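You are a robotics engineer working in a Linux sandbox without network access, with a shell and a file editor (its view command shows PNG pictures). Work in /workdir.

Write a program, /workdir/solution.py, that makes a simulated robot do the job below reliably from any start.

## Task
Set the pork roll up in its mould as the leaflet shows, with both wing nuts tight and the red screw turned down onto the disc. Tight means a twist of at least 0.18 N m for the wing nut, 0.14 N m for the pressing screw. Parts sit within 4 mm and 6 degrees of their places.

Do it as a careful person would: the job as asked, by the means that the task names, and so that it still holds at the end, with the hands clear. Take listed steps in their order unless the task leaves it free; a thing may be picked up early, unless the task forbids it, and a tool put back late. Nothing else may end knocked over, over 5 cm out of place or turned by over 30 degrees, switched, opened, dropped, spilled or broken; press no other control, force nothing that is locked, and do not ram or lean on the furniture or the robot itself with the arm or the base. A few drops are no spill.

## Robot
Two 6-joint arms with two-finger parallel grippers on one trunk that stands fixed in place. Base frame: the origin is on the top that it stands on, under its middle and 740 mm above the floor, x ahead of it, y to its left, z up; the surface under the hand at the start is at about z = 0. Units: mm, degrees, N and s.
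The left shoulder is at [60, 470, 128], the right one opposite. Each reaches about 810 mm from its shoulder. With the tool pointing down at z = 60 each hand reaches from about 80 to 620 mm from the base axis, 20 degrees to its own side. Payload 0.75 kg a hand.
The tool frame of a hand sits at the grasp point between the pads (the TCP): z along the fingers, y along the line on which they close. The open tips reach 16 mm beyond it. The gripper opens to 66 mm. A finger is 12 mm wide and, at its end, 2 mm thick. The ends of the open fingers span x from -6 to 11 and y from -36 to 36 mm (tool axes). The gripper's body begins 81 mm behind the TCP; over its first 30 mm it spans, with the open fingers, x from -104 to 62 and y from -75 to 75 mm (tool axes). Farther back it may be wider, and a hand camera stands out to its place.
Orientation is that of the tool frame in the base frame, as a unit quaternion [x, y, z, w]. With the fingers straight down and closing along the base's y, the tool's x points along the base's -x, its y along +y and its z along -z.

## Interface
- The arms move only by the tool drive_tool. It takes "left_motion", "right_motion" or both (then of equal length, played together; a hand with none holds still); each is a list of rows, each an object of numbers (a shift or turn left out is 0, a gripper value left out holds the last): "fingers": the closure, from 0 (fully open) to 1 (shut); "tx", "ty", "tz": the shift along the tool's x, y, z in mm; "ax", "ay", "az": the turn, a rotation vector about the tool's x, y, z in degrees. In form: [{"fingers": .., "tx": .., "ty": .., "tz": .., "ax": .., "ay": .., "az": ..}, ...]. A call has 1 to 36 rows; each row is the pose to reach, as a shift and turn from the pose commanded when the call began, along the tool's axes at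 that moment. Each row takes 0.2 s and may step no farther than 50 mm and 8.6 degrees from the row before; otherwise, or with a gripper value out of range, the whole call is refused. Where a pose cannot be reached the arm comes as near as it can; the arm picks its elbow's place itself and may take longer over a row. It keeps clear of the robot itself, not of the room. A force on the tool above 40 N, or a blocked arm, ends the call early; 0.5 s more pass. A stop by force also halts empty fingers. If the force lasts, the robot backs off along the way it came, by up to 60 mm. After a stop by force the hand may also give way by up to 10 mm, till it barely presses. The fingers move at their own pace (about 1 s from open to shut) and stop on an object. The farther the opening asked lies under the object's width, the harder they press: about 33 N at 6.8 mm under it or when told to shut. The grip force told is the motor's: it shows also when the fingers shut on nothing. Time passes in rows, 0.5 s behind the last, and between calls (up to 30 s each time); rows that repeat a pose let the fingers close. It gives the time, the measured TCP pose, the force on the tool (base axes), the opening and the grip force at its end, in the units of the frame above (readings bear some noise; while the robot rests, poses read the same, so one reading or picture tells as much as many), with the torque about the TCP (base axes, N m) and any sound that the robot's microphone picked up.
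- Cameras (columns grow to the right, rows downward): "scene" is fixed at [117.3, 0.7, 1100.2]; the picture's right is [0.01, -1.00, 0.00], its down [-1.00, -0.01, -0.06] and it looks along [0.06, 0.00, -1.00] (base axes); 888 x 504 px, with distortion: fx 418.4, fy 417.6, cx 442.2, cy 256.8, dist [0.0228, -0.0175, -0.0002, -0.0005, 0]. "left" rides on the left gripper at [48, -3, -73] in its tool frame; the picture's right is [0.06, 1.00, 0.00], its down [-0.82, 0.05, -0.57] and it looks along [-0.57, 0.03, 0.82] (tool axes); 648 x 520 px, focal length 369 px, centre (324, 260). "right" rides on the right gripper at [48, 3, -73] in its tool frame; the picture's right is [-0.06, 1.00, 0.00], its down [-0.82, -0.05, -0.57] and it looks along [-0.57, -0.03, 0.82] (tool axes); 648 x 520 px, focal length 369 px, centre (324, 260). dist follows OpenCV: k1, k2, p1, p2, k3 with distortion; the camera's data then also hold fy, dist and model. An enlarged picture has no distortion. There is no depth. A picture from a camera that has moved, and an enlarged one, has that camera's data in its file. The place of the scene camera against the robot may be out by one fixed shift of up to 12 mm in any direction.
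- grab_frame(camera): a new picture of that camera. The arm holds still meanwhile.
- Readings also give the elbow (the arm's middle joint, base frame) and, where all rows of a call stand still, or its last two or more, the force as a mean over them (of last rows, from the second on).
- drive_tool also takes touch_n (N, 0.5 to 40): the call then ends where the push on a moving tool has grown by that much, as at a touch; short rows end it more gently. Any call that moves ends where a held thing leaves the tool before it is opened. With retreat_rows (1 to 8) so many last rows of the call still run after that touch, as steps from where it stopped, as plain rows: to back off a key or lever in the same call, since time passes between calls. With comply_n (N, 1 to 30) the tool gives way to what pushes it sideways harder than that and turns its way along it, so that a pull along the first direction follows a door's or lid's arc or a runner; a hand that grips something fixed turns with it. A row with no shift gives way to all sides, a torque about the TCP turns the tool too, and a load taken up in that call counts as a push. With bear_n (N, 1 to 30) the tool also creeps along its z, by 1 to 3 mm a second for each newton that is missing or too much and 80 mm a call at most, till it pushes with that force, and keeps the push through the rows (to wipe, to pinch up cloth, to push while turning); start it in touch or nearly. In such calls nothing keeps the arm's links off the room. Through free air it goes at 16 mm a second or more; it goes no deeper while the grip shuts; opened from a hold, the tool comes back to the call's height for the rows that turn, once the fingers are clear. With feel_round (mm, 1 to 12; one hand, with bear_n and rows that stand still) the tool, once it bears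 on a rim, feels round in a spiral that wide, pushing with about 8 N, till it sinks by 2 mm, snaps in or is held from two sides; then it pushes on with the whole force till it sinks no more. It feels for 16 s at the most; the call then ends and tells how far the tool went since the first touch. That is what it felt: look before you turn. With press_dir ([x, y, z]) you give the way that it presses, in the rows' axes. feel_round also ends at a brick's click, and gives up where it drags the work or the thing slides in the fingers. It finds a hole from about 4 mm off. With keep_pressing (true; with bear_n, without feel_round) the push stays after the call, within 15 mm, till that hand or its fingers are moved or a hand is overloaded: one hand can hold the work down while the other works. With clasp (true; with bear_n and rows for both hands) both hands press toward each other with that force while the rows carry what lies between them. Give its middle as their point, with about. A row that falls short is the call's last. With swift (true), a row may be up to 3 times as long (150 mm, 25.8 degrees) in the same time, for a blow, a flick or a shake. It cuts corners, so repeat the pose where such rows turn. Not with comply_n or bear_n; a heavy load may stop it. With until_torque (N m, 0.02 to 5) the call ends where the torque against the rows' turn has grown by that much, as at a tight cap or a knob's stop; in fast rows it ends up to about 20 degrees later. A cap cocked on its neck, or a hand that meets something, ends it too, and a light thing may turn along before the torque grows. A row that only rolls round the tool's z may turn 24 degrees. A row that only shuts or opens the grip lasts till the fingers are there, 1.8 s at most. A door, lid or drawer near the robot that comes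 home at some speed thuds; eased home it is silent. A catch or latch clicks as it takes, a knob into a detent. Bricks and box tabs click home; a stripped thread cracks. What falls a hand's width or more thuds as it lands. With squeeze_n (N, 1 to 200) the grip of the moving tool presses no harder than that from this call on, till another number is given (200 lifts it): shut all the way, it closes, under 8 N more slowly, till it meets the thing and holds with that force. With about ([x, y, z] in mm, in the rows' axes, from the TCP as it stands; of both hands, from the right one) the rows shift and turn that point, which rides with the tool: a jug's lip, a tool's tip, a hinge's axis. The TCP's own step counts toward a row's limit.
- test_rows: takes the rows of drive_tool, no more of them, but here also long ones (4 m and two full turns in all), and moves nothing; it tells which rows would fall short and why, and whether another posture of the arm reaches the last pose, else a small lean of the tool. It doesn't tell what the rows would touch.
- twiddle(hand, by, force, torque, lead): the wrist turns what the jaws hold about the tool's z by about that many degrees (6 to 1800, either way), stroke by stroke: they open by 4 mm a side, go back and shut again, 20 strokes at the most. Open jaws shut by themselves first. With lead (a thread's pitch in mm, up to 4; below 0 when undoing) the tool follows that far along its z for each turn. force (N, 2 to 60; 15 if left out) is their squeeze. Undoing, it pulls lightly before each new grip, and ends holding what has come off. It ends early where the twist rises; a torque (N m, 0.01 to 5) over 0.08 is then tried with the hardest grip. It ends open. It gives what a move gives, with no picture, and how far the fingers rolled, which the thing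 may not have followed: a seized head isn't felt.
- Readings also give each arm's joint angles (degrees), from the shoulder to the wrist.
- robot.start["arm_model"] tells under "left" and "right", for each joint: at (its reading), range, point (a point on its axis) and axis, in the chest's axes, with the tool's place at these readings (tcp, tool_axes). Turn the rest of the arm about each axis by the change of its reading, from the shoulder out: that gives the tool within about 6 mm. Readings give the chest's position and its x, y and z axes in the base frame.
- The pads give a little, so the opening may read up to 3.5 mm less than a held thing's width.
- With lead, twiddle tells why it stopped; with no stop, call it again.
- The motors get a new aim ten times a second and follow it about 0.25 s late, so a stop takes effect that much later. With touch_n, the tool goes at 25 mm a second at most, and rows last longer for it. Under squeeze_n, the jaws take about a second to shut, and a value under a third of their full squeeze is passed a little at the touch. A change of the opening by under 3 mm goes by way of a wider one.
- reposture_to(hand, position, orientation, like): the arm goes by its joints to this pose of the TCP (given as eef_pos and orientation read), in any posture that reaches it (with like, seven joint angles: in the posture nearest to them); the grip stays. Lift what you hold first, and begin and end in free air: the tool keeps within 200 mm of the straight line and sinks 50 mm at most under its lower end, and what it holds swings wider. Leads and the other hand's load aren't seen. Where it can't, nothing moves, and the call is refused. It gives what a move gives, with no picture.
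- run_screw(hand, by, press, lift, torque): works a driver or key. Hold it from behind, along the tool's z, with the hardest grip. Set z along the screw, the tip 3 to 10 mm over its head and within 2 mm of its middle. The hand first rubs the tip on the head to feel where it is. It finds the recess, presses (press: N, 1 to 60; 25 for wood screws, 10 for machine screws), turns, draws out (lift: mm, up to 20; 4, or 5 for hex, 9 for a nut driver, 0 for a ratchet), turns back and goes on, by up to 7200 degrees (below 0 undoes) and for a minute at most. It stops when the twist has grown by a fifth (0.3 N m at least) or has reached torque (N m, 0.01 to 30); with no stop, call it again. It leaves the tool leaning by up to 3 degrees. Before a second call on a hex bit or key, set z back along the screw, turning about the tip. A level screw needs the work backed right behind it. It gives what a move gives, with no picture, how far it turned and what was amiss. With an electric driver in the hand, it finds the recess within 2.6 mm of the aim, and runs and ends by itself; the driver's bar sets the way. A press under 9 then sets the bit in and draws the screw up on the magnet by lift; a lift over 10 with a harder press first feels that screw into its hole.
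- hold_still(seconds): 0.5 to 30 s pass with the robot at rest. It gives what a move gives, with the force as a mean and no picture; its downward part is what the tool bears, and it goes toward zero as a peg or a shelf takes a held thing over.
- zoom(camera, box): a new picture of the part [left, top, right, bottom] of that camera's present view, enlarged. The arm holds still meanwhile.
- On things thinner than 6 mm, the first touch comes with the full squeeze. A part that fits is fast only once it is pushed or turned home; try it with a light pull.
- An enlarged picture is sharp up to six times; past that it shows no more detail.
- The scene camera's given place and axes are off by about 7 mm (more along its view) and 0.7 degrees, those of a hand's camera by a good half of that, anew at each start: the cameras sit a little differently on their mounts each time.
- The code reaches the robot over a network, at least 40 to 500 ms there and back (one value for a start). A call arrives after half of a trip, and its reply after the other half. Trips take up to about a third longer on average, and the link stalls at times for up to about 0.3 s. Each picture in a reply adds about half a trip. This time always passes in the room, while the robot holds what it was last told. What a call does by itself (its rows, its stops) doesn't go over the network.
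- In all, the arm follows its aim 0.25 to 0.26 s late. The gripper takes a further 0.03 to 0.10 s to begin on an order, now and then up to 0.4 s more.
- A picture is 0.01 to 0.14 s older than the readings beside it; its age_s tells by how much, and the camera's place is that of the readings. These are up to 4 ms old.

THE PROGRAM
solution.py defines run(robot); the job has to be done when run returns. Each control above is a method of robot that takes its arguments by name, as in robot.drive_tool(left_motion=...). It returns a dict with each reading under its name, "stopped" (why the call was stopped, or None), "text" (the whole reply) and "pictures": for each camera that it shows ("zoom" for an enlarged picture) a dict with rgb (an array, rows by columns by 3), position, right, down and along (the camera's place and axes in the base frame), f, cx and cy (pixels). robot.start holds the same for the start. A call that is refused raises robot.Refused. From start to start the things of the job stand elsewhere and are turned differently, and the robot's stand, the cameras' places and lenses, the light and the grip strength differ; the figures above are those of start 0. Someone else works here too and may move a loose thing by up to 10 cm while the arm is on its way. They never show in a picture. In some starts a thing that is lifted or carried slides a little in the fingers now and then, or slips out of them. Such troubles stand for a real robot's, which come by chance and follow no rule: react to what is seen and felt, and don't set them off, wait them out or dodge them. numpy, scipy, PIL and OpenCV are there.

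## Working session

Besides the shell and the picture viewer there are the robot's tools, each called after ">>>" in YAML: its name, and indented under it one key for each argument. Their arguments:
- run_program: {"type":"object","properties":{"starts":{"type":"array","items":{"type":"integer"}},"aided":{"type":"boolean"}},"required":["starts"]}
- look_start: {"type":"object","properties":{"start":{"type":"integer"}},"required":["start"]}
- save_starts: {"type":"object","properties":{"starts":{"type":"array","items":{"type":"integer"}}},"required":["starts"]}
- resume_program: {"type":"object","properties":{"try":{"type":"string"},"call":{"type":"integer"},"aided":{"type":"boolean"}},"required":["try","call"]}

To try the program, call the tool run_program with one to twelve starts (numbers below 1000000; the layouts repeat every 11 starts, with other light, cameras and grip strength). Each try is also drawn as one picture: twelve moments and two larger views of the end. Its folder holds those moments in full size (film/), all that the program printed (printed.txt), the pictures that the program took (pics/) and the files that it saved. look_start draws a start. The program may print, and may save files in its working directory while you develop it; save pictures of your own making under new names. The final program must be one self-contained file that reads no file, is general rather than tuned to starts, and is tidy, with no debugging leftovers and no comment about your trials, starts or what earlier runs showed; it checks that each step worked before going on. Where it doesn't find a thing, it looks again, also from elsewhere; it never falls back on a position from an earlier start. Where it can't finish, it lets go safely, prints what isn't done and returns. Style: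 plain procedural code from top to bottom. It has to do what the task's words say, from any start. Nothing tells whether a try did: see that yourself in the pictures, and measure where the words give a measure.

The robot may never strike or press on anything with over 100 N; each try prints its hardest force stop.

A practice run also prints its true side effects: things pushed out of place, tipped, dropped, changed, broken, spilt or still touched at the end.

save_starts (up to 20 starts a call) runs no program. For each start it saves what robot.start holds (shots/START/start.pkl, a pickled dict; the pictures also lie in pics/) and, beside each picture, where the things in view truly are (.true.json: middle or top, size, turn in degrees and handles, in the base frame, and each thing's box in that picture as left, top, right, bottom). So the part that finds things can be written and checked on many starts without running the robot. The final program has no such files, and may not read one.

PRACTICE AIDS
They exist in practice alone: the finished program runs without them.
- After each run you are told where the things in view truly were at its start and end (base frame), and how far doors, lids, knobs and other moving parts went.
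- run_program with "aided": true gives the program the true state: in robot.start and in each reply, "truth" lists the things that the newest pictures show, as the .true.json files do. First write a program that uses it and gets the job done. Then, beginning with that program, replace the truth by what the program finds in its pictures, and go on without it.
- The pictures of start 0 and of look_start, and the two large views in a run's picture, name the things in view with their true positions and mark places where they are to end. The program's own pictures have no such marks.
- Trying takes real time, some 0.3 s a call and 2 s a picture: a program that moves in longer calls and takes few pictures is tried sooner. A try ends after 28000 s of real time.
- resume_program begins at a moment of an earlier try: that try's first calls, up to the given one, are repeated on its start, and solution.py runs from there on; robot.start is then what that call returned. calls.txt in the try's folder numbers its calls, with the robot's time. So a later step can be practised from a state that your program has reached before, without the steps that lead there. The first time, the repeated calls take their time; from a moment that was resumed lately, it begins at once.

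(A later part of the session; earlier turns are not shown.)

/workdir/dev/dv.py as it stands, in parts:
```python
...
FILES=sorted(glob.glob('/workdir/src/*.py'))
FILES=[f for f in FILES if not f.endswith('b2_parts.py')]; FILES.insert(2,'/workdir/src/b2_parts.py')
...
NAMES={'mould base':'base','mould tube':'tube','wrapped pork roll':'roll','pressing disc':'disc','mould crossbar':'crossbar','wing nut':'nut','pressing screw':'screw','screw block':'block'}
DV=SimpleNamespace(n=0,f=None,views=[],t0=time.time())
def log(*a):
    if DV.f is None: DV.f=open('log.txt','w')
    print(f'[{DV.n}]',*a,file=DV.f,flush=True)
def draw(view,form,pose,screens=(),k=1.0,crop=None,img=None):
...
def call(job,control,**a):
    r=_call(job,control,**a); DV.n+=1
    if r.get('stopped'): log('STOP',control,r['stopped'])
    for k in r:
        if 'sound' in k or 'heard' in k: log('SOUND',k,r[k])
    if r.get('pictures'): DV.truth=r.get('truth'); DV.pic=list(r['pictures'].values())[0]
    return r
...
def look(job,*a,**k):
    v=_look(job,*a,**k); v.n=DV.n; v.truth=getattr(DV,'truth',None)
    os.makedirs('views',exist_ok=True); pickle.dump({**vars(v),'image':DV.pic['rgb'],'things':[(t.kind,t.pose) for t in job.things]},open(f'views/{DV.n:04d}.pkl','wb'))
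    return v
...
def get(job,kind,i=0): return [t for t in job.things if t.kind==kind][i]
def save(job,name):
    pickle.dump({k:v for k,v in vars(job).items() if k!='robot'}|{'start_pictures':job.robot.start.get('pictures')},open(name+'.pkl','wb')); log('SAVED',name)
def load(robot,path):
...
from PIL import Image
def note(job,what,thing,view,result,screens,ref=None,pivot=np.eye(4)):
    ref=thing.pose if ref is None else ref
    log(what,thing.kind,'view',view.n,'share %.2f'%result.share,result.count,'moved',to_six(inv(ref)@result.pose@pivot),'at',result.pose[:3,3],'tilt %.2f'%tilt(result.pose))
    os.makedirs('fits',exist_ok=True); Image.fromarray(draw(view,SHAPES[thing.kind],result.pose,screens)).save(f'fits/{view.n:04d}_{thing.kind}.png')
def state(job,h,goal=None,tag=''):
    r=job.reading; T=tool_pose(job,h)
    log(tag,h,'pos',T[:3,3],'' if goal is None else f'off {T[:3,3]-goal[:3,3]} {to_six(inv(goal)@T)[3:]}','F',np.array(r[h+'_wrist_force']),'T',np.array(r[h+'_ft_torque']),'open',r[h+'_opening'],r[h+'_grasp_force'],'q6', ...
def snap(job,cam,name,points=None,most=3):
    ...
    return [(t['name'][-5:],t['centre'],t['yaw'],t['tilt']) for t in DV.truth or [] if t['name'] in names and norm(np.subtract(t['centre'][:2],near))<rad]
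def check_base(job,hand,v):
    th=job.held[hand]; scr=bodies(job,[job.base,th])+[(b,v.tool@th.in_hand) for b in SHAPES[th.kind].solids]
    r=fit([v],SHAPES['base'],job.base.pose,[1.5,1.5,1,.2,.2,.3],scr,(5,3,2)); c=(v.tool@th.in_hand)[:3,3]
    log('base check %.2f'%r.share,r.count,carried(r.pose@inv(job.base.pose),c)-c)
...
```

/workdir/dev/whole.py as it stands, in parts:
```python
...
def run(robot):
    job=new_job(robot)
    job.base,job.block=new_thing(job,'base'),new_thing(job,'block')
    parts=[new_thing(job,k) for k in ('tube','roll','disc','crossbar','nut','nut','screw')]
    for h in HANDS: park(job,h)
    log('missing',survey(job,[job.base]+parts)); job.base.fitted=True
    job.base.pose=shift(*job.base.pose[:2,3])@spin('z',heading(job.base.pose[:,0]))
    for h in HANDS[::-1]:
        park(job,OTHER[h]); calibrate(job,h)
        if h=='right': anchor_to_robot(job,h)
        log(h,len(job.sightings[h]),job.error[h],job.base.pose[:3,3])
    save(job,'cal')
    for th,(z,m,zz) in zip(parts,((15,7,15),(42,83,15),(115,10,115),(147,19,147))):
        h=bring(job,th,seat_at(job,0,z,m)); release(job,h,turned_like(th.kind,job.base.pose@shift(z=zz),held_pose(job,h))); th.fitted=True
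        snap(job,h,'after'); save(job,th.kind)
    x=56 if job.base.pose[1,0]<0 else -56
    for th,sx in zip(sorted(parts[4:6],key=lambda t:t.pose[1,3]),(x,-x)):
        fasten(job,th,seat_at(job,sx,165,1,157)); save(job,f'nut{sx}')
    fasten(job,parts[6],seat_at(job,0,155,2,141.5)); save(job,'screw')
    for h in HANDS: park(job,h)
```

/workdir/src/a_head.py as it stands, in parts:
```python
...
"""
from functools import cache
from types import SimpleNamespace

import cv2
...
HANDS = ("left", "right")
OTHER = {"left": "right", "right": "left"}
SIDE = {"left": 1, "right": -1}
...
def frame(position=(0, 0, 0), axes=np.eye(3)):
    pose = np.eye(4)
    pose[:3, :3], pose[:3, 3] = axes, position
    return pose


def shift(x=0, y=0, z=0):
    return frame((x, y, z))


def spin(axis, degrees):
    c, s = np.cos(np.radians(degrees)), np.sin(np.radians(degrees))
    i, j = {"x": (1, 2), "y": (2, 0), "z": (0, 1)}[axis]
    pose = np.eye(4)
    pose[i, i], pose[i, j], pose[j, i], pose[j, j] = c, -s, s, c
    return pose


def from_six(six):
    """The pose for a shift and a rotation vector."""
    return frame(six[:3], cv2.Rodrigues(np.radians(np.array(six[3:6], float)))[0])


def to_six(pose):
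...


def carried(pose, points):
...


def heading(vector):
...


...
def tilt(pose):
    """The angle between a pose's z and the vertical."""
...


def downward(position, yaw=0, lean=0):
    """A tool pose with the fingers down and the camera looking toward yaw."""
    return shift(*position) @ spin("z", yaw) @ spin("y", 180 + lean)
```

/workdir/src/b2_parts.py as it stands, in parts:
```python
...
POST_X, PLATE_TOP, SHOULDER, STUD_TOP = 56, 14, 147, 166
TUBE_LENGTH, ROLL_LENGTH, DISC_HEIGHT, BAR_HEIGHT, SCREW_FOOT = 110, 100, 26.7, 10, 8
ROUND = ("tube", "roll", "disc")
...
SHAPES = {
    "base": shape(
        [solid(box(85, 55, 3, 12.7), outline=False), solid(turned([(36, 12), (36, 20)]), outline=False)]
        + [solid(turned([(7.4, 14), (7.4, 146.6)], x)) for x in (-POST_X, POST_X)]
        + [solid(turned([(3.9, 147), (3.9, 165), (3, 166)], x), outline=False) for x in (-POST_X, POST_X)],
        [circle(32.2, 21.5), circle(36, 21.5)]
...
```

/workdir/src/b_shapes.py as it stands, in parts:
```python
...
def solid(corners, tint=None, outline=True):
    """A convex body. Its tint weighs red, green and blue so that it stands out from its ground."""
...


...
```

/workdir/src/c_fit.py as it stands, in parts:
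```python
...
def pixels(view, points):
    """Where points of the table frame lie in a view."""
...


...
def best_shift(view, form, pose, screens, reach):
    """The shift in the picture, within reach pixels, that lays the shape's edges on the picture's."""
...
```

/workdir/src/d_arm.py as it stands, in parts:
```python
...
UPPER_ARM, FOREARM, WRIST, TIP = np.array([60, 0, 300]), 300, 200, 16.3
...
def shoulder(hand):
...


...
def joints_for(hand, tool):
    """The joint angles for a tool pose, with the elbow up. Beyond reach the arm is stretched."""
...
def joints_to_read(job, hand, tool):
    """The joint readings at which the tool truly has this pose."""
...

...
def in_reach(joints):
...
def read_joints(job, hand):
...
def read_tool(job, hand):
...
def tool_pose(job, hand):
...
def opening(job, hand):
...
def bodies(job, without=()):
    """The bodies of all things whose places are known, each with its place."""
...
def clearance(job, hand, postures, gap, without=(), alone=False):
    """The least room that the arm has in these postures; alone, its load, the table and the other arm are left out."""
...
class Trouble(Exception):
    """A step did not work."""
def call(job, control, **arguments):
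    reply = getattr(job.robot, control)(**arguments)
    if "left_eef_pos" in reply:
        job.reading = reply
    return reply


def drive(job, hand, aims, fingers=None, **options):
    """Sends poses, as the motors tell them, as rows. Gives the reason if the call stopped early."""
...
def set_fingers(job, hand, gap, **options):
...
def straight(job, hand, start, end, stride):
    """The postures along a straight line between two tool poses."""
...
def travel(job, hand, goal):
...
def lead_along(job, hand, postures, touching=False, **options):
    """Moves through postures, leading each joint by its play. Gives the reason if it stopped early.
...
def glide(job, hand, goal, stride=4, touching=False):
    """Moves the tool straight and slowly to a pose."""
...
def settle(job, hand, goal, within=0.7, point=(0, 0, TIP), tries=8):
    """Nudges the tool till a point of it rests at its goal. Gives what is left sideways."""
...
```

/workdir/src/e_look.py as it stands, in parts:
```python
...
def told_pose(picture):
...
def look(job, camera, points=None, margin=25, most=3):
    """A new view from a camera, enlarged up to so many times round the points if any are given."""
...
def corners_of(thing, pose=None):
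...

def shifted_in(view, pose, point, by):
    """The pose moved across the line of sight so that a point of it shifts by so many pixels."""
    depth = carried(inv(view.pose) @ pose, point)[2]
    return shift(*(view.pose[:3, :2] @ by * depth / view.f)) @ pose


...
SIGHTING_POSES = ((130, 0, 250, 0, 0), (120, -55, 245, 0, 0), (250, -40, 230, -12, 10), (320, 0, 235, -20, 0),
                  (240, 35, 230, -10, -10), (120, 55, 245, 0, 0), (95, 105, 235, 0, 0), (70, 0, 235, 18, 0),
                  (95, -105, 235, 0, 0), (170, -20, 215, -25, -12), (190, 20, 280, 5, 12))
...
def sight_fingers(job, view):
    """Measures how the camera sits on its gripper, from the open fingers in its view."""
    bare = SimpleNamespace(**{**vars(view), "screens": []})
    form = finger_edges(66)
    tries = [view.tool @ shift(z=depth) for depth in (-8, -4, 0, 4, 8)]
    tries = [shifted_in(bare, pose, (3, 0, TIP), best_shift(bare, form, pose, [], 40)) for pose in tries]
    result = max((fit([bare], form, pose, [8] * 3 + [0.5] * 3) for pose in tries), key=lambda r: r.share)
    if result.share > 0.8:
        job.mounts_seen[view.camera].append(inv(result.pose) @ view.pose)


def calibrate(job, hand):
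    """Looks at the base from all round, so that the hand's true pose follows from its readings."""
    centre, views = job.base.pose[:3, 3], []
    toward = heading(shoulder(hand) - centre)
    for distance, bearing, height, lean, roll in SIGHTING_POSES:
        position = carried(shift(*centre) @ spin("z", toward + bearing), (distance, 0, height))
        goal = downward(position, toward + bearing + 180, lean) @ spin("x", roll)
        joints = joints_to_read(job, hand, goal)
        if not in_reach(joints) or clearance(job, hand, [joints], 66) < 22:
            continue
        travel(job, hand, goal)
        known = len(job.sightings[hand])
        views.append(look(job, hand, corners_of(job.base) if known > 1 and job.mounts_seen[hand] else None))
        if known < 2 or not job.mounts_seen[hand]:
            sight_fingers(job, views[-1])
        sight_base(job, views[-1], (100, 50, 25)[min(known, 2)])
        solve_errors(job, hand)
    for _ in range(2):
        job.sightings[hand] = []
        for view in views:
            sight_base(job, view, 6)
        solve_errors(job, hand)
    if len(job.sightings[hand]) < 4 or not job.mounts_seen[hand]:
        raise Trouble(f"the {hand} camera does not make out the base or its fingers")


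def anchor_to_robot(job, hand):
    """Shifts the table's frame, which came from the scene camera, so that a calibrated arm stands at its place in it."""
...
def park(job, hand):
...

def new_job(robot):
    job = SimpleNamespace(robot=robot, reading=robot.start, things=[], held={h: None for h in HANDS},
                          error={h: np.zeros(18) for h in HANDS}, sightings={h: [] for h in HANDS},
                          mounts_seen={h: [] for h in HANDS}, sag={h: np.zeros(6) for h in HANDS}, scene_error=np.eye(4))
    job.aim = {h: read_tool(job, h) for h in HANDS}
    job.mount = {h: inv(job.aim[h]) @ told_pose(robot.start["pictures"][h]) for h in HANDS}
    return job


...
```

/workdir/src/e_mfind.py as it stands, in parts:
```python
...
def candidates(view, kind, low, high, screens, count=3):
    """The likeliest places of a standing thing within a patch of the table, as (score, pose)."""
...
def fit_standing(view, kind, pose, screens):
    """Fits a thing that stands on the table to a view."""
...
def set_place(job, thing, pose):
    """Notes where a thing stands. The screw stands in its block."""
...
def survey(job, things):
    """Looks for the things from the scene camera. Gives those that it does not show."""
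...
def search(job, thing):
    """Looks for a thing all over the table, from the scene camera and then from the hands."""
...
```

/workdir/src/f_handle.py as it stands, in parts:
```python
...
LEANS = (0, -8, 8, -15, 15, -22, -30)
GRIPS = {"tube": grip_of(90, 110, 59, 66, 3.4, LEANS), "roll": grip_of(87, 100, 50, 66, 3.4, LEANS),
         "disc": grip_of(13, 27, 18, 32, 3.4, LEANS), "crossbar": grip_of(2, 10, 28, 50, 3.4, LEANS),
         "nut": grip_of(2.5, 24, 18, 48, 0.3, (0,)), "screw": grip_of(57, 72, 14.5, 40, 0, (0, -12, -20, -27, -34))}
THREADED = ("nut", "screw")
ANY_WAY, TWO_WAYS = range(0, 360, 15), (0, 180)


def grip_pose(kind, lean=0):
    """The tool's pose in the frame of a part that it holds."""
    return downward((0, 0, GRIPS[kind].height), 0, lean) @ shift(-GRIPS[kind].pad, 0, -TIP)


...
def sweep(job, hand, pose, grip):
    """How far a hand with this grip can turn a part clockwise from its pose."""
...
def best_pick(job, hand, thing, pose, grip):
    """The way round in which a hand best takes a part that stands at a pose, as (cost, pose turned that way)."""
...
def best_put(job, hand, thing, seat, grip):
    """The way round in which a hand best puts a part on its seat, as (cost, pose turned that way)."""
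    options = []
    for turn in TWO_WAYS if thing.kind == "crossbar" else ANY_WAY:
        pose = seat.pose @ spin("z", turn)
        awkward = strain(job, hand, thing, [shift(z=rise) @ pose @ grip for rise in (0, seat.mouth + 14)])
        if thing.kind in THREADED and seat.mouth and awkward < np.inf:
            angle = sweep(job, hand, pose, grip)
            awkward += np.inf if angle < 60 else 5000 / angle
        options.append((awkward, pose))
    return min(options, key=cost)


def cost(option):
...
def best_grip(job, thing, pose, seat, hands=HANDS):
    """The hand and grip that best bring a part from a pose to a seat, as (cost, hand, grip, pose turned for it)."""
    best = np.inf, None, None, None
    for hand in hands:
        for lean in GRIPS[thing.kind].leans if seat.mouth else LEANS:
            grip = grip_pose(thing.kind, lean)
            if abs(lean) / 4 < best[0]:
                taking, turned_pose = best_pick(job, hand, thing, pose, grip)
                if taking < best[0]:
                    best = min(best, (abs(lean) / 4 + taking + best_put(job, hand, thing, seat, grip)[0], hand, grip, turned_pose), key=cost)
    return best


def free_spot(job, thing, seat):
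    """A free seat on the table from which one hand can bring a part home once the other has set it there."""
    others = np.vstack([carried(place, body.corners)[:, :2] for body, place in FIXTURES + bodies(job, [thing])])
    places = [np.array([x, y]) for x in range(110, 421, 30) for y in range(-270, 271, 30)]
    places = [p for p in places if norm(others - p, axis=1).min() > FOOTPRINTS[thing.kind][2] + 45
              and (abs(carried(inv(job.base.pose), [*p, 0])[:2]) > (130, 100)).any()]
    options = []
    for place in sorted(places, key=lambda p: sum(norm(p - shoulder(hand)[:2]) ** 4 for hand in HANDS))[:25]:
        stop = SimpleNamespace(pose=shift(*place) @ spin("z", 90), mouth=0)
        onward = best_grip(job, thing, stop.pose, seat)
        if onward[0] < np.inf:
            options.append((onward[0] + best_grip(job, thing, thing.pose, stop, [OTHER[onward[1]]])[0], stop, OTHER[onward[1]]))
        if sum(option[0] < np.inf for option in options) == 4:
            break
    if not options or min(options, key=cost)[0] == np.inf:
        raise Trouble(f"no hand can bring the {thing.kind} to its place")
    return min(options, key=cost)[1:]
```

View /workdir/v/a.png

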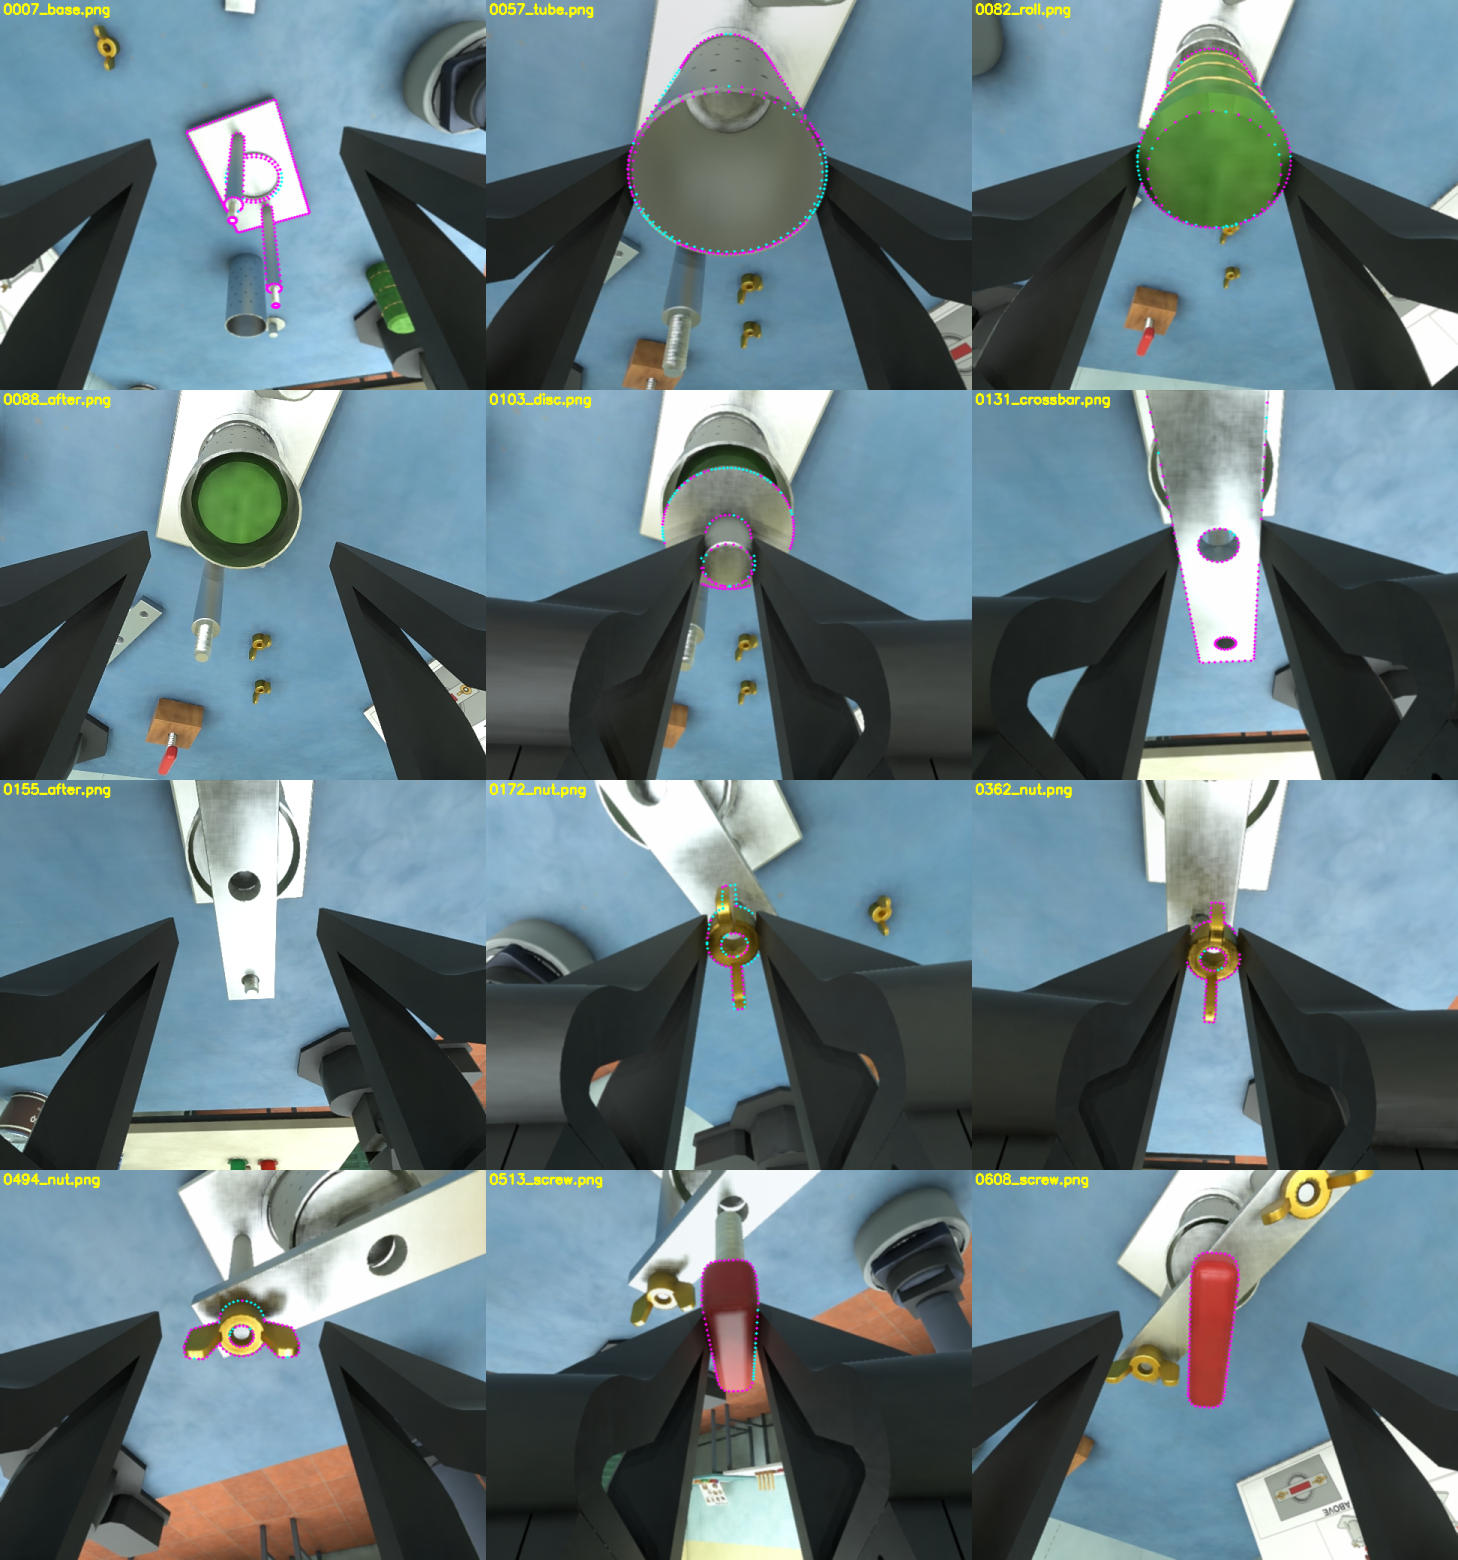

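```bash
cd /workdir; mkdir -p old; cp -r src old/src_023; python3 - <<'EOF'
import re
def sub(f,a,b,n=1):
    s=open(f).read(); assert s.count(a)>=1,(f,a); open(f,'w').write(s.replace(a,b) if n==0 else s.replace(a,b,n))
sub('src/a_head.py','''def downward(''','''def upright(pose, height):
    """A pose stood upright with its foot at a height."""
    return shift(*pose[:2, 3], height) @ spin("z", heading(pose[:, 0]))


def downward(''')
sub('src/a_head.py','from functools import cache\n','from functools import cache\nfrom itertools import islice\n')
sub('src/d_arm.py','''    reply = getattr(job.robot, control)(**arguments)
''','''    try:
        reply = getattr(job.robot, control)(**arguments)
    except job.robot.Refused as refusal:
        raise Trouble(f"the robot refused a call: {refusal}") from refusal
''')
sub('src/e_look.py','''def shifted_in(view, pose, point, by):
    """The pose moved across the line of sight so that a point of it shifts by so many pixels."""
    depth = carried(inv(view.pose) @ pose, point)[2]
    return shift(*(view.pose[:3, :2] @ by * depth / view.f)) @ pose
''','''def slid_onto_edges(view, form, pose, point, screens, reach):
    """The pose slid on its level till the shape's edges best meet the picture's; a point of it shifts by at most reach pixels."""
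    spot, eye = carried(pose, point), view.pose[:3, 3]
    pixel = pixels(view, [spot])[0] + best_shift(view, form, pose, screens, reach)
    ray = view.pose[:3, :3] @ np.r_[(pixel - view.centre) / view.f, 1]
    return shift(*(eye + ray * (spot[2] - eye[2]) / ray[2] - spot)) @ pose


def turned_like(kind, pose, like):
    """The pose of a symmetric thing, turned about its axis to lie as much as it can like another."""
    angle = heading((inv(pose) @ like)[:3, 0])
    return pose @ spin("z", angle if kind in ROUND else 180 * round(angle / 180))


def share_of(result):
    return result.share
''')
sub('src/e_look.py','''    tries = [view.tool @ shift(z=depth) for depth in (-8, -4, 0, 4, 8)]
    tries = [shifted_in(bare, pose, (3, 0, TIP), best_shift(bare, form, pose, [], 40)) for pose in tries]
    result = max((fit([bare], form, pose, [8] * 3 + [0.5] * 3) for pose in tries), key=lambda r: r.share)
''','''    tries = [slid_onto_edges(bare, form, view.tool @ shift(z=depth), (3, 0, TIP), [], 40) for depth in (-8, -4, 0, 4, 8)]
    result = max((fit([bare], form, pose, [8] * 3 + [0.5] * 3) for pose in tries), key=share_of)
    log("fingers %.2f" % result.share)
''')
sub('src/e_look.py','''def calibrate(job, hand):
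    """Looks at the base from all round, so that the hand's true pose follows from its readings."""
    centre, views = job.base.pose[:3, 3], []
    toward = heading(shoulder(hand) - centre)
    for distance, bearing, height, lean, roll in SIGHTING_POSES:
        position = carried(shift(*centre) @ spin("z", toward + bearing), (distance, 0, height))
        goal = downward(position, toward + bearing + 180, lean) @ spin("x", roll)
        joints = joints_to_read(job, hand, goal)
        if not in_reach(joints) or clearance(job, hand, [joints], 66) < 22:
            continue
        travel(job, hand, goal)
''','''def sighting_poses(job, hand):
    """The tool poses round the base from which a hand can look at it."""
    for distance, bearing, height, lean, roll in SIGHTING_POSES:
        centre = job.base.pose[:3, 3]
        toward = heading(shoulder(hand) - centre) + bearing
        position = carried(shift(*centre) @ spin("z", toward), (distance, 0, height))
        goal = downward(position, toward + 180, lean) @ spin("x", roll)
        joints = joints_to_read(job, hand, goal)
        if in_reach(joints) and clearance(job, hand, [joints], 66) > 22:
            yield goal


def calibrate(job, hand):
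    """Looks at the base from all round, so that the hand's true pose follows from its readings."""
    job.sightings[hand], job.mounts_seen[hand], job.error[hand], views = [], [], np.zeros(18), []
    for goal in sighting_poses(job, hand):
        travel(job, hand, goal)
''')
s=open('src/e_look.py').read(); s=s[:s.index('def new_job')].rstrip()+'\n\n\n'; open('src/e_look.py','w').write(s)

sub('src/f_handle.py','''THREADED = ("nut", "screw")
''','''PITCH = {"nut": 1.25, "screw": 3}
''')
sub('src/f_handle.py','if thing.kind in THREADED and seat.mouth and awkward < np.inf:','if seat.threaded and awkward < np.inf:')
sub('src/f_handle.py','GRIPS[thing.kind].leans if seat.mouth else LEANS','GRIPS[thing.kind].leans if seat.on_mould else LEANS')
sub('src/f_handle.py','stop = SimpleNamespace(pose=shift(*place) @ spin("z", 90), mouth=0)','stop = table_seat(thing, shift(*place) @ spin("z", 90))')
sub('src/f_handle.py','''def grip_pose(''','''def seat_for(job, thing):
    """A part's place on the mould as that now stands."""
    carrier, height, mouth, rest = SEATS[thing.kind]
    centre = next(t.pose for t in job.things if t.kind == carrier)[:2, 3]
    pose = shift(*centre, height) @ spin("z", heading(job.base.pose[:, 0])) @ shift(thing.post)
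    return SimpleNamespace(pose=pose, mouth=mouth, rest=rest, on_mould=True, threaded=thing.kind in PITCH)


def table_seat(thing, pose):
    """A place on the table; the screw's is in its block."""
    mouth, rest = (28, SCREW_FOOT) if thing.kind == "screw" else (0, 0)
    return SimpleNamespace(pose=upright(pose, rest), mouth=mouth, rest=rest, on_mould=False, threaded=False)


def grip_pose(''')
sub('src/f_handle.py','''ANY_WAY, TWO_WAYS''','''SEATS = {  # what a part is centred on, the height at which it is let go, how far above that it enters, its height at rest
    "tube": ("base", 15, 7, 15), "roll": ("tube", 42, 83, 15), "disc": ("tube", 115, 10, 115),
    "crossbar": ("base", 147, 19, 147), "nut": ("base", 165, 1, 157), "screw": ("crossbar", 156, 1, 141.7)}
ANY_WAY, TWO_WAYS''')
EOF
cat > src/f_mould.py <<'EOF'
# ---------------------------------------------------------------- keeping track of the mould

MOULD_TOP = (0, 0, 150)


def mould_shape(job):
    """The base and the parts on it as one shape, in the base's frame."""
    solids, edges = [], []
    for thing in job.things:
        if thing.fitted:
            form, place = SHAPES[thing.kind], inv(job.base.pose) @ thing.pose
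            solids += [solid(carried(place, body.corners), body.tint, body.outline) for body in form.solids]
            edges.append(np.c_[carried(place, form.edges[:, :3]), form.edges[:, 3:6] @ place[:3, :3].T, form.edges[:, 6:]])
    return SimpleNamespace(solids=solids, edges=np.vstack(edges))


def move_mould(job, pose, point):
    """Notes that the mould stands upright with a point of it where this pose of the base puts it."""
    turn = spin("z", heading(pose[:, 0]))
    move = shift(*(carried(pose, point) - carried(turn, point))[:2]) @ turn @ inv(job.base.pose)
    log("mould moved", carried(move @ job.base.pose, point) - carried(job.base.pose, point), "%.2f" % heading(move[:, 0]))
    for thing in job.things:
        if thing.fitted:
            thing.pose = move @ thing.pose


def find_mould(job, view):
    """Measures where the mould stands, in a view of all of it. Tells whether the view shows it."""
    form, before = mould_shape(job), job.base.pose
    near = before[:2, 3].astype(int)
    starts = [before] + [turned_like("base", pose, before) for _, pose in candidates(view, "base", near - 220, near + 220, [])]
    rough = max((fit([view], form, pose, [6, 6, 1, 0.2, 0.2, 5]) for pose in starts), key=share_of)
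    note(job, "mould", job.base, view, rough, [], form=form)
    if rough.share < 0.5 or rough.count < 100:
        return False
    move_mould(job, rough.pose, MOULD_TOP)
    fine = fit([view], SHAPES["base"], job.base.pose, [1, 1, 1, 0.2, 0.2, 1], bodies(job, [job.base]), (4, 3, 2))
    note(job, "fine", job.base, view, fine, bodies(job, [job.base]))
    move_mould(job, fine.pose, MOULD_TOP)
    return True


def follow_mould(job, view, thing, seat):
    """Measures where a seat lies under the part that the viewing hand holds over it. Tells whether the mould is there."""
    point = carried(inv(job.base.pose) @ seat.pose, (0, 0, seat.mouth))
    screens = [(body, view.tool @ thing.in_hand) for body in SHAPES[thing.kind].solids]
    result = fit([view], mould_shape(job), job.base.pose, [1.5, 1.5, 1, 0.3, 0.3, 0.7], screens, (8, 5, 3, 2), shift(*point))
    note(job, "hover", job.base, view, result, screens, job.base.pose @ shift(*point), shift(*point), mould_shape(job))
    if result.share > 0.5 and result.count > 20:
        move_mould(job, result.pose, point)
    return result.share > 0.5 or result.count <= 20


def sits(job, view, thing):
    """Measures a part on the mould. Tells whether the view shows it at rest in its place."""
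    seat, screens = seat_for(job, thing), bodies(job, [thing])
    doubt = [1.5, 1.5, 0.7, 0.5, 0.5, 0.01 if thing.kind in ROUND else 4]
    result = fit([view], SHAPES[thing.kind], upright(thing.pose, seat.rest), doubt, screens, (5, 4, 3, 2))
    note(job, "sits", thing, view, result, screens, upright(seat.pose, seat.rest))
    if result.share < 0.3 or norm(result.pose[:3, 3] - upright(seat.pose, seat.rest)[:3, 3]) > 4 or tilt(result.pose) > 6:
        return False
    top = result.pose @ shift(z=GRIPS[thing.kind].top)
    thing.pose = upright(top, seat.rest)
    return True


def inspect(job, hand, things):
    """Finds the mould from one place after another, till these parts have been seen in their places. Tells whether they were."""
    park(job, OTHER[hand])
    set_fingers(job, hand, 66)
    for goal in islice(sighting_poses(job, hand), 4):
        travel(job, hand, goal)
        view = look(job, hand)
        if find_mould(job, view):
            things = [thing for thing in things if not sits(job, view, thing)]
            if not things:
                return True
    return False


EOF
cat > src/g_take.py <<'EOF'
# ---------------------------------------------------------------- taking

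def measure(job, hand, thing):
    """Measures from a hand's camera where a part stands. Gives how far off it was, or None if it is not in view."""
    view, screens, before = look(job, hand), bodies(job, [t for t in job.things if not t.fitted]), thing.pose
    results = [fit_standing(view, thing.kind, before, screens)]
    if results[0].share < 0.85:
        match = spot(job, view, thing, before[:2, 3] - 140, before[:2, 3] + 140)
        results += [match[1]] if match else []
    result = max(results, key=share_of)
    note(job, "measure", thing, view, result, screens)
    if result.share < 0.5:
        return None
    set_place(job, thing, turned_like(thing.kind, result.pose, before))
    return norm(corners_of(thing) - corners_of(thing, before), axis=1).max()


def holds(job, hand, kind):
    return -4.5 < opening(job, hand) - GRIPS[kind].width < 2


def holder(job, thing):
    return next((hand for hand in HANDS if job.held[hand] is thing), None)


def held_pose(job, hand):
    return tool_pose(job, hand) @ job.held[hand].in_hand


SLIDES = [(x, 0, z, 0, pitch, 0) for x, z, pitch in (
    (0, 4, 0), (0, 8, 0), (4, 0, 0), (-4, 0, 0), (4, 4, 0), (-4, 4, 0), (0, 1, 6), (0, 1, -6), (0, 4, 12), (0, 4, -12))]


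def measure_in_hand(job, hand):
    """Measures anew how the held part sits in the fingers, between which it may have slid. Gives the view."""
    thing = job.held[hand]
    if not holds(job, hand, thing.kind):
        raise Trouble(f"the {thing.kind} is not in the fingers")
    view, form = look(job, hand), SHAPES[thing.kind]
    pose, pivot = view.tool @ thing.in_hand, inv(thing.in_hand) @ shift(3, 0, TIP - 3)
    doubt = [1.5, 1, 1.5, 0.5, 1.5, {"nut": 10, "screw": 1, "crossbar": 1}.get(thing.kind, 0.01)]
    kept = fit([view], form, pose, [0.01] * 6, [], (2,))
    result = fit([view], form, pose, doubt, [], (7, 5, 3, 2), pivot)
    if result.share < 0.8:
        starts = [pose @ pivot @ from_six(slide) @ inv(pivot) for slide in SLIDES]
        slid = max((fit([view], form, start, doubt, [], (7, 5, 3, 2), pivot) for start in starts), key=share_of)
        log("slides %.2f -> %.2f" % (result.share, slid.share))
        result = slid if slid.share > result.share + 0.08 else result
    note(job, f"in hand (kept {kept.share:.2f})", thing, view, result, [], pose @ pivot, pivot)
    if result.share > max(0.55, kept.share + 0.05):
        thing.in_hand = inv(view.tool) @ result.pose
    return view


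def take(job, hand, thing, grip):
    """Grips a part that stands on the table and lifts it. Tells whether it still stood where it was thought to."""
    how = GRIPS[thing.kind]
    over = how.top - how.height
    park(job, OTHER[hand])
    set_fingers(job, hand, how.gap)
    travel(job, hand, shift(z=over + 35) @ thing.pose @ grip)
    off = measure(job, hand, thing)
    if off is None:
        search(job, thing)
    if off is None or off > 15:
        return False
    settle(job, hand, shift(z=over + 6) @ thing.pose @ grip, 1.5)
    off = measure(job, hand, thing)
    if off is None or off > 5:
        return False
    settle(job, hand, shift(z=over + 3) @ thing.pose @ grip, 1)
    settle(job, hand, thing.pose @ grip, 1.2, tries=3)
    set_fingers(job, hand, 0)
    state(job, hand, thing.pose @ grip, "shut")
    thing.in_hand, job.held[hand] = inv(tool_pose(job, hand)) @ thing.pose, thing
    measure_in_hand(job, hand)
    glide(job, hand, shift(z=50 if thing.kind == "screw" else 25) @ tool_pose(job, hand), 6)
    measure_in_hand(job, hand)
    return True


# ---------------------------------------------------------------- putting

FEELS = ((0, 0), (0, 0), (1.2, 0), (-1.2, 0), (0, 1.2), (0, -1.2))


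def lower(job, hand, pose, mouth):
    """Lowers the held part through the mouth above its seat. Tells whether it went in."""
    in_hand = job.held[hand].in_hand
    left = settle(job, hand, shift(z=mouth + 3) @ pose @ inv(in_hand), 0.6, in_hand[:3, 3])
    state(job, hand, shift(z=mouth + 3) @ pose @ inv(in_hand), f"settled {left:.1f}")
    for depth in sorted({max(0, mouth - 8), 0}, reverse=True):
        glide(job, hand, shift(z=depth - 3) @ pose @ inv(in_hand), 2 if depth >= mouth - 8 else 5, touching=True)
        state(job, hand, shift(z=depth) @ pose @ inv(in_hand), "lowered")
        if held_pose(job, hand)[2, 3] > pose[2, 3] + depth + 3.5:
            return False
    return True


def is_fast(job, hand):
    """Tries with a light pull whether the held part has taken its thread."""
    rest = tool_pose(job, hand)
    for pull in (4, 6, 8):
        lead_along(job, hand, straight(job, hand, tool_pose(job, hand), shift(z=pull) @ rest, 4), touching=True)
        risen = tool_pose(job, hand)[2, 3] - rest[2, 3]
        state(job, hand, rest, f"pulled {pull}")
        if risen < pull - 2 and job.reading[hand + "_wrist_force"][2] < -10:
            break
        if risen > 3.5:
            return False
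    lead_along(job, hand, straight(job, hand, tool_pose(job, hand), rest, 4), touching=True)
    return True


def start_thread(job, hand, pose):
    """Turns the held part clockwise as far as the arm can, pressing it onto its thread. Tells whether it is fast then."""
    thing = job.held[hand]
    angle = sweep(job, hand, pose, inv(thing.in_hand))
    poses = [shift(z=-3 - PITCH[thing.kind] * a / 360) @ pose @ spin("z", -a) for a in np.linspace(0, angle, angle // 8 + 2)[1:]]
    lead_along(job, hand, [joints_to_read(job, hand, p @ inv(thing.in_hand)) for p in poses], touching=True)
    state(job, hand, None, f"turned {angle} {held_pose(job, hand)[:3, 3] - pose[:3, 3]}")
    return holds(job, hand, thing.kind) and is_fast(job, hand)


def release(job, hand, seat):
    """Lets go of the held part on its seat and draws the fingers up clear of it."""
    thing, how, pose = job.held[hand], GRIPS[job.held[hand].kind], held_pose(job, hand)
    set_fingers(job, hand, how.gap)
    thing.pose = upright(seat.pose, seat.pose[2, 3] - 1) if seat.threaded else upright(pose, seat.rest)
    thing.pose[:3, :3] = upright(pose, 0)[:3, :3]
    thing.fitted, job.held[hand] = seat.on_mould, None
    settle(job, hand, shift(z=how.top - how.height + 25) @ tool_pose(job, hand), 10, tries=2)


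def put(job, hand, seat, wary=False):
    """Sets the held part on its seat, a threaded one started on its thread. If wary, it stops where it does not see the mould."""
    thing = job.held[hand]
    park(job, OTHER[hand])
    for feel in FEELS:
        awkward, pose = best_put(job, hand, thing, seat, inv(thing.in_hand))
        if awkward == np.inf:
            raise Trouble(f"the {hand} hand cannot reach the place of the {thing.kind}")
        travel(job, hand, shift(z=seat.mouth + 14) @ pose @ inv(thing.in_hand))
        view = measure_in_hand(job, hand)
        if seat.on_mould:
            if not follow_mould(job, view, thing, seat) and wary:
                raise Trouble("the mould is not where it was")
            seat = seat_for(job, thing)
        turn = heading((inv(seat.pose) @ held_pose(job, hand))[:, 0])
        pose = seat.pose @ spin("z", 180 * round(turn / 180) if thing.kind == "crossbar" and seat.on_mould else turn)
        if lower(job, hand, shift(*feel) @ pose, seat.mouth) and (not seat.threaded or start_thread(job, hand, pose)):
            return release(job, hand, seat)
        rise = pose[2, 3] + seat.mouth + 12 - held_pose(job, hand)[2, 3]
        glide(job, hand, shift(z=rise) @ tool_pose(job, hand), touching=True)
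    raise Trouble(f"the {thing.kind} does not go into its place")


def bring(job, thing, wary):
    """Brings a part to its place on the mould, by way of a free spot if no one hand reaches both. Gives the hand that did."""
    for _ in range(8):
        hand, seat = holder(job, thing), seat_for(job, thing)
        stop = table_seat(thing, thing.pose)
        if not hand:
            awkward, hand, grip, pose = best_grip(job, thing, thing.pose, seat)
            if awkward == np.inf:
                stop, hand = free_spot(job, thing, seat)
                awkward, hand, grip, pose = best_grip(job, thing, thing.pose, stop, [hand])
            log("plan", thing.kind, hand, round(awkward), "lean", round(180 - tilt(grip)), stop.pose[:2, 3])
            thing.pose = pose
            if not take(job, hand, thing, grip):
                continue
        leaning = thing.kind == "nut" and tilt(inv(grip_pose("nut")) @ inv(thing.in_hand)) > 15
        if not leaning and best_put(job, hand, thing, seat, inv(thing.in_hand))[0] < np.inf:
            put(job, hand, seat, wary)
            return hand
        put(job, hand, stop)
    raise Trouble(f"the {thing.kind} could not be picked up")


EOF
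cat > src/h_turn.py <<'EOF'
# ---------------------------------------------------------------- tightening

def turning(running, width, final, twist):
    """How a part is turned on its thread: the grip that runs it down and its width in that, the grip that
    tightens it, and the twist to be read then, which has the wrist's friction and a margin in it."""
    return SimpleNamespace(running=running, width=width, final=final, twist=twist)


TURNING = {"nut": turning(shift(z=9) @ spin("z", 90) @ grip_pose("nut"), 38.6, shift(z=3.5) @ grip_pose("nut") @ shift(-2), 0.26),
           "screw": turning(grip_pose("screw"), 14.5, grip_pose("screw"), 0.21)}
STROKE = 200


def roll(job, hand, angle, step, **options):
    """Rolls the tool about its own axis, by at most so many degrees a row. Gives the reason if it stopped early."""
    count = min(36, int(abs(angle) / step) + 1)
    return drive(job, hand, [job.aim[hand] @ spin("z", angle * (k + 1) / count) for k in range(count)], **options)


def measure_on_thread(job, hand, thing):
    """Measures how high a nut or screw stands on its thread and how it is turned, and how the mould has crept with it."""
    view, screens, form = look(job, hand), bodies(job, [thing]), SHAPES[thing.kind]
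    results = []
    for turn in (0, 25, -25, 50, -50, 75, -75):
        pose = slid_onto_edges(view, form, thing.pose @ spin("z", turn), (0, 0, GRIPS[thing.kind].top), screens, 50)
        results.append(fit([view], form, pose, [1.5, 1.5, 1.5, 0.05, 0.05, 15], screens, (8, 6, 4, 3, 2)))
        if results[-1].share > 0.8:
            break
    result = max(results, key=share_of)
    note(job, "thread", thing, view, result, screens)
    log("truth", [(t["foot_top_z"][0], t["yaw"], t["tilt"]) for t in DV.truth or [] if t["name"] in NAMES and NAMES[t["name"]] == thing.kind and norm(t["centre"][:2] - thing.pose[:2, 3]) < 20])
    if result.share < 0.55:
        raise Trouble(f"the {thing.kind} is not to be seen on its thread")
    move_mould(job, shift(*(result.pose - thing.pose)[:2, 3]) @ job.base.pose, MOULD_TOP)
    thing.pose = upright(result.pose, result.pose[2, 3])


def grip_on_thread(job, hand, thing, grip):
    """Rolls the open hand back round a nut or screw and grips it. Gives the angle through which the hand can turn it."""
    thing.pose = max((thing.pose @ spin("z", turn) for turn in TWO_WAYS), key=lambda pose: sweep(job, hand, pose, grip))
    back = -SIDE[hand] * (joints_to_read(job, hand, thing.pose @ grip) - joints_for(hand, job.aim[hand]))[5]
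    if roll(job, hand, back, 23, until_torque=0.15):
        raise Trouble(f"the {hand} hand met something beside the {thing.kind}")
    measure_on_thread(job, hand, thing)
    settle(job, hand, thing.pose @ grip, 0.9)
    state(job, hand, thing.pose @ grip, "ready")
    set_fingers(job, hand, 0)
    return min(STROKE, sweep(job, hand, thing.pose, grip))


def let_go_on_thread(job, hand, thing, gripped):
    """Opens the hand and notes how far the part has come since the tool had the pose in which it gripped."""
    angle = (heading((inv(gripped) @ tool_pose(job, hand))[:, 0]) + 20) % 360 - 20
    state(job, hand, None, f"rolled {angle:.0f}")
    thing.pose = shift(z=-PITCH[thing.kind] * angle / 360) @ thing.pose @ spin("z", -angle)
    set_fingers(job, hand, 58 if thing.kind == "nut" else 66)


def twist_at_rest(job, hand, mark):
    """The twist that the resting hand exerts, read more often where it is near its mark."""
    twists = [call(job, "hold_still", seconds=1)[hand + "_ft_torque"][2]]
    while len(twists) < 6 and np.mean(twists) > mark - 0.1 / len(twists) ** 0.5:
        twists.append(call(job, "hold_still", seconds=0.5)[hand + "_ft_torque"][2])
    log("twist %.3f" % np.mean(twists), twists, "lag %.2f" % (joints_for(hand, job.aim[hand]) - read_joints(job, hand))[5], read_joints(job, hand)[5], opening(job, hand), job.reading[hand + "_wrist_force"])
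    return np.mean(twists)


def tighten(job, hand, thing, angle):
    """Twists on in small steps, through an angle at most. Tells whether the twist came up to its mark,
    or stayed just under it, as it does when the whole mould begins to turn."""
    mark, twists = TURNING[thing.kind].twist, [0]
    while angle > 0 and opening(job, hand) > GRIPS[thing.kind].width - 5:
        step = np.clip((mark - twists[-1]) / 0.02, 2, 6)
        roll(job, hand, step, 3)
        angle -= step
        twists.append(twist_at_rest(job, hand, mark))
        if twists[-1] > mark or min(twists[-5:]) > mark - 0.045:
            return True
    return False


def reach_thread(job, thing, grip):
    """Brings the open hand that reaches it best down round a nut or screw. Gives that hand."""
    options = {hand: best_pick(job, hand, thing, thing.pose, grip) for hand in HANDS}
    hand = min(HANDS, key=lambda h: cost(options[h]))
    if cost(options[hand]) == np.inf:
        raise Trouble(f"no hand reaches the {thing.kind} from above")
    thing.pose = options[hand][1]
    park(job, OTHER[hand])
    set_fingers(job, hand, 58 if thing.kind == "nut" else 66)
    travel(job, hand, shift(z=30) @ thing.pose @ grip)
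    measure_on_thread(job, hand, thing)
    settle(job, hand, shift(z=18) @ thing.pose @ grip, 1)
    settle(job, hand, thing.pose @ grip, 1.5)
    return hand


def turn_down(job, thing):
    """Turns a nut or screw down its thread, stroke by stroke, and tightens it. Gives the hand that did."""
    how, rest = TURNING[thing.kind], seat_for(job, thing).rest
    hand = reach_thread(job, thing, how.running)
    for _ in range(40):
        angle, gripped = grip_on_thread(job, hand, thing, how.running), tool_pose(job, hand)
        near_end = thing.pose[2, 3] < rest + PITCH[thing.kind] * STROKE / 360 + 1.6
        held = abs(opening(job, hand) - how.width) < 4.5
        seated = held and roll(job, hand, angle, 6 if near_end else 23, until_torque=0.13) and near_end
        let_go_on_thread(job, hand, thing, gripped)
        if seated:
            angle, gripped = grip_on_thread(job, hand, thing, how.final), tool_pose(job, hand)
            thing.tight = tighten(job, hand, thing, min(angle, 100))
            let_go_on_thread(job, hand, thing, gripped)
            settle(job, hand, shift(z=45 * thing.tight + (how.running - how.final)[2, 3]) @ tool_pose(job, hand), 2, tries=2)
            if thing.tight:
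                measure_on_thread(job, hand, thing)
                return hand
    raise Trouble(f"the {thing.kind} does not come tight")


EOF
cat > src/i_run.py <<'EOF'
# ---------------------------------------------------------------- the job

def new_thing(job, kind):
    job.things.append(SimpleNamespace(kind=kind, pose=None, in_hand=None, post=0, fitted=False, tight=False))
    return job.things[-1]


def new_job(robot):
    job = SimpleNamespace(robot=robot, reading=robot.start, things=[], held={h: None for h in HANDS},
                          error={h: np.zeros(18) for h in HANDS}, sag={h: np.zeros(6) for h in HANDS},
                          sightings={}, mounts_seen={}, scene_error=np.eye(4))
    job.aim = {h: read_tool(job, h) for h in HANDS}
    job.mount = {h: inv(job.aim[h]) @ told_pose(robot.start["pictures"][h]) for h in HANDS}
    job.base, job.block = new_thing(job, "base"), new_thing(job, "block")
    job.parts = [new_thing(job, kind) for kind in ("tube", "roll", "disc", "crossbar", "nut", "nut", "screw")]
    return job


def get_bearings(job):
    """Finds the base, calibrates both arms on it, and makes sure that it stood still meanwhile."""
    job.base.fitted = False
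    search(job, job.base)
    job.base.pose = upright(job.base.pose, 0)
    for hand in ("right", "left"):
        calibrate(job, hand)
        if hand == "right":
            anchor_to_robot(job, hand)
        log(hand, len(job.sightings[hand]), job.error[hand], job.base.pose[:3, 3])
        park(job, hand)
    before = job.base.pose
    search(job, job.base)
    after, job.base.pose, job.base.fitted = turned_like("base", job.base.pose, before), before, True
    log("base stood", to_six(inv(before) @ after))
    if norm(corners_of(job.base, upright(after, 0)) - corners_of(job.base), axis=1).max() > 3:
        raise Trouble("the base was moved while the arms took their bearings")
    survey(job, job.parts)


def choose_post(job, nut):
    """Gives a nut the free post that is nearest to it."""
    free = [x for x in (-POST_X, POST_X) if all(thing.post != x for thing in job.parts)]
    nut.post = min(free, key=lambda x: norm(carried(job.base.pose, (x, 0, 0)) - nut.pose[:3, 3]))


def assemble(job, thing, wary):
    """Does what is left to do for a part: brings it to its place, tightens it if it has a thread, and checks it."""
    hand = "right" if job.base.pose[1, 3] < 0 else "left"
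    if thing.pose is None:
        search(job, thing)
    if thing.kind == "nut" and not thing.post:
        choose_post(job, thing)
    if not thing.fitted:
        hand = bring(job, thing, wary)
    if thing.kind in PITCH and not thing.tight:
        hand = turn_down(job, thing)
    if not inspect(job, hand, [t for t in job.parts if t is thing or t.fitted and t.kind == "crossbar"]):
        raise Trouble(f"the {thing.kind} is not to be seen in its place")


def withdraw(job):
    """Draws both hands up from their work and parks them. A hand that holds a part keeps it."""
    for hand in HANDS:
        job.aim[hand], thing = read_tool(job, hand), job.held[hand]
        if thing and not holds(job, hand, thing.kind):
            thing.pose, job.held[hand] = None, None
        if not job.held[hand]:
            set_fingers(job, hand, min(66, opening(job, hand) + 25))
        if tool_pose(job, hand)[2, 3] < 240:
            tool = tool_pose(job, hand)
            lead_along(job, hand, straight(job, hand, tool, shift(z=40) @ tool, 6))
    for hand in HANDS:
        park(job, hand)


def recover(job, thing):
    """After a step has failed, looks where the mould stands and whether the part has ended up on the table."""
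    withdraw(job)
    hand = OTHER[holder(job, thing) or ("left" if job.base.pose[1, 3] < 0 else "right")]
    if not inspect(job, hand, []):
        raise Trouble("the mould is not to be seen")
    park(job, hand)
    if not holder(job, thing) and not survey(job, [thing]):
        thing.fitted = thing.tight = False


def leave(job):
    """Sets a part that is still held back where it came from, and parks the hands."""
    withdraw(job)
    for hand in HANDS:
        if job.held[hand]:
            put(job, hand, table_seat(job.held[hand], job.held[hand].pose))
            park(job, hand)


def attempt(step, *arguments):
    """Runs a step. Tells whether it worked, and prints why if it did not."""
    try:
        step(*arguments)
    except Trouble as trouble:
        print(f"Trouble: {trouble}.")
        log("TROUBLE", trouble)
        return False
    return True


def run(robot):
    job = new_job(robot)
    left = list(job.parts)
    ready = any(attempt(get_bearings, job) for _ in range(3))
    failures = 0
    while ready and left and failures < 5:
        if attempt(assemble, job, left[0], failures == 0):
            save(job, f"done{8 - len(left)}")
            left, failures = left[1:], 0
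        else:
            failures += 1
            attempt(recover, job, left[0])
    any(attempt(leave, job) for _ in range(2))
    if left:
        print("Not done:", ", ".join(f"the {t.kind} is not {'tight ' * (t.kind in PITCH)}in its place" for t in left) + ".")
    else:
        print("The pork roll is set up in its mould; both wing nuts and the pressing screw are tight.")
EOF
python3 - <<'EOF'
s=open('/workdir/dev/dv.py').read()
s=s.replace("'things':[(t.kind,t.pose) for t in job.things]}","'things':[(t.kind,t.pose) for t in job.things],'job':{k:x for k,x in vars(job).items() if k not in ('robot','reading','sightings')},'reading':{k:x for k,x in job.reading.items() if k not in ('pictures','text')}}")
s=s.replace("def note(job,what,thing,view,result,screens,ref=None,pivot=np.eye(4)):","def note(job,what,thing,view,result,screens,ref=None,pivot=np.eye(4),form=None):")
s=s.replace("draw(view,SHAPES[thing.kind],result.pose,screens)).save(f'fits/{view.n:04d}_{thing.kind}.png')","draw(view,form or SHAPES[thing.kind],result.pose,screens)).save(f'fits/{view.n:04d}_{what.split()[0]}_{thing.kind}.jpg',quality=90)")
s=s[:s.index('def check_base')]
s=s.replace("pickle.dump({k:v for k,v in vars(job).items() if k!='robot'}|{'start_pictures':job.robot.start.get('pictures')},open(name+'.pkl','wb')); log('SAVED',name)","log('DONE',name,'clock',job.reading['clock'],'real %.0f'%(time.time()-DV.t0))")
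open('/workdir/dev/dv.py','w').write(s)
EOF
cat > solution.py <<'EOF'
import sys; sys.path.insert(0,'/workdir/dev')
from dv import *
EOF
cp solution.py dev/whole.py; python3 -c "
import sys; sys.path.insert(0,'dev')
from dv import *
print([f.split('/')[-1] for f in FILES])"; python3 -m pyflakes --version; df -h /workdir | tail -1; du -sh runs
```

```text
['a_head.py', 'b_shapes.py', 'b2_parts.py', 'c_fit.py', 'd_arm.py', 'e_look.py', 'e_mfind.py', 'f_handle.py', 'f_mould.py', 'g_take.py', 'h_turn.py', 'i_run.py']
/dev/vda        252G  4.2G   78G   6% /
2.5G	runs
python3.13: No module named pyflakes
```

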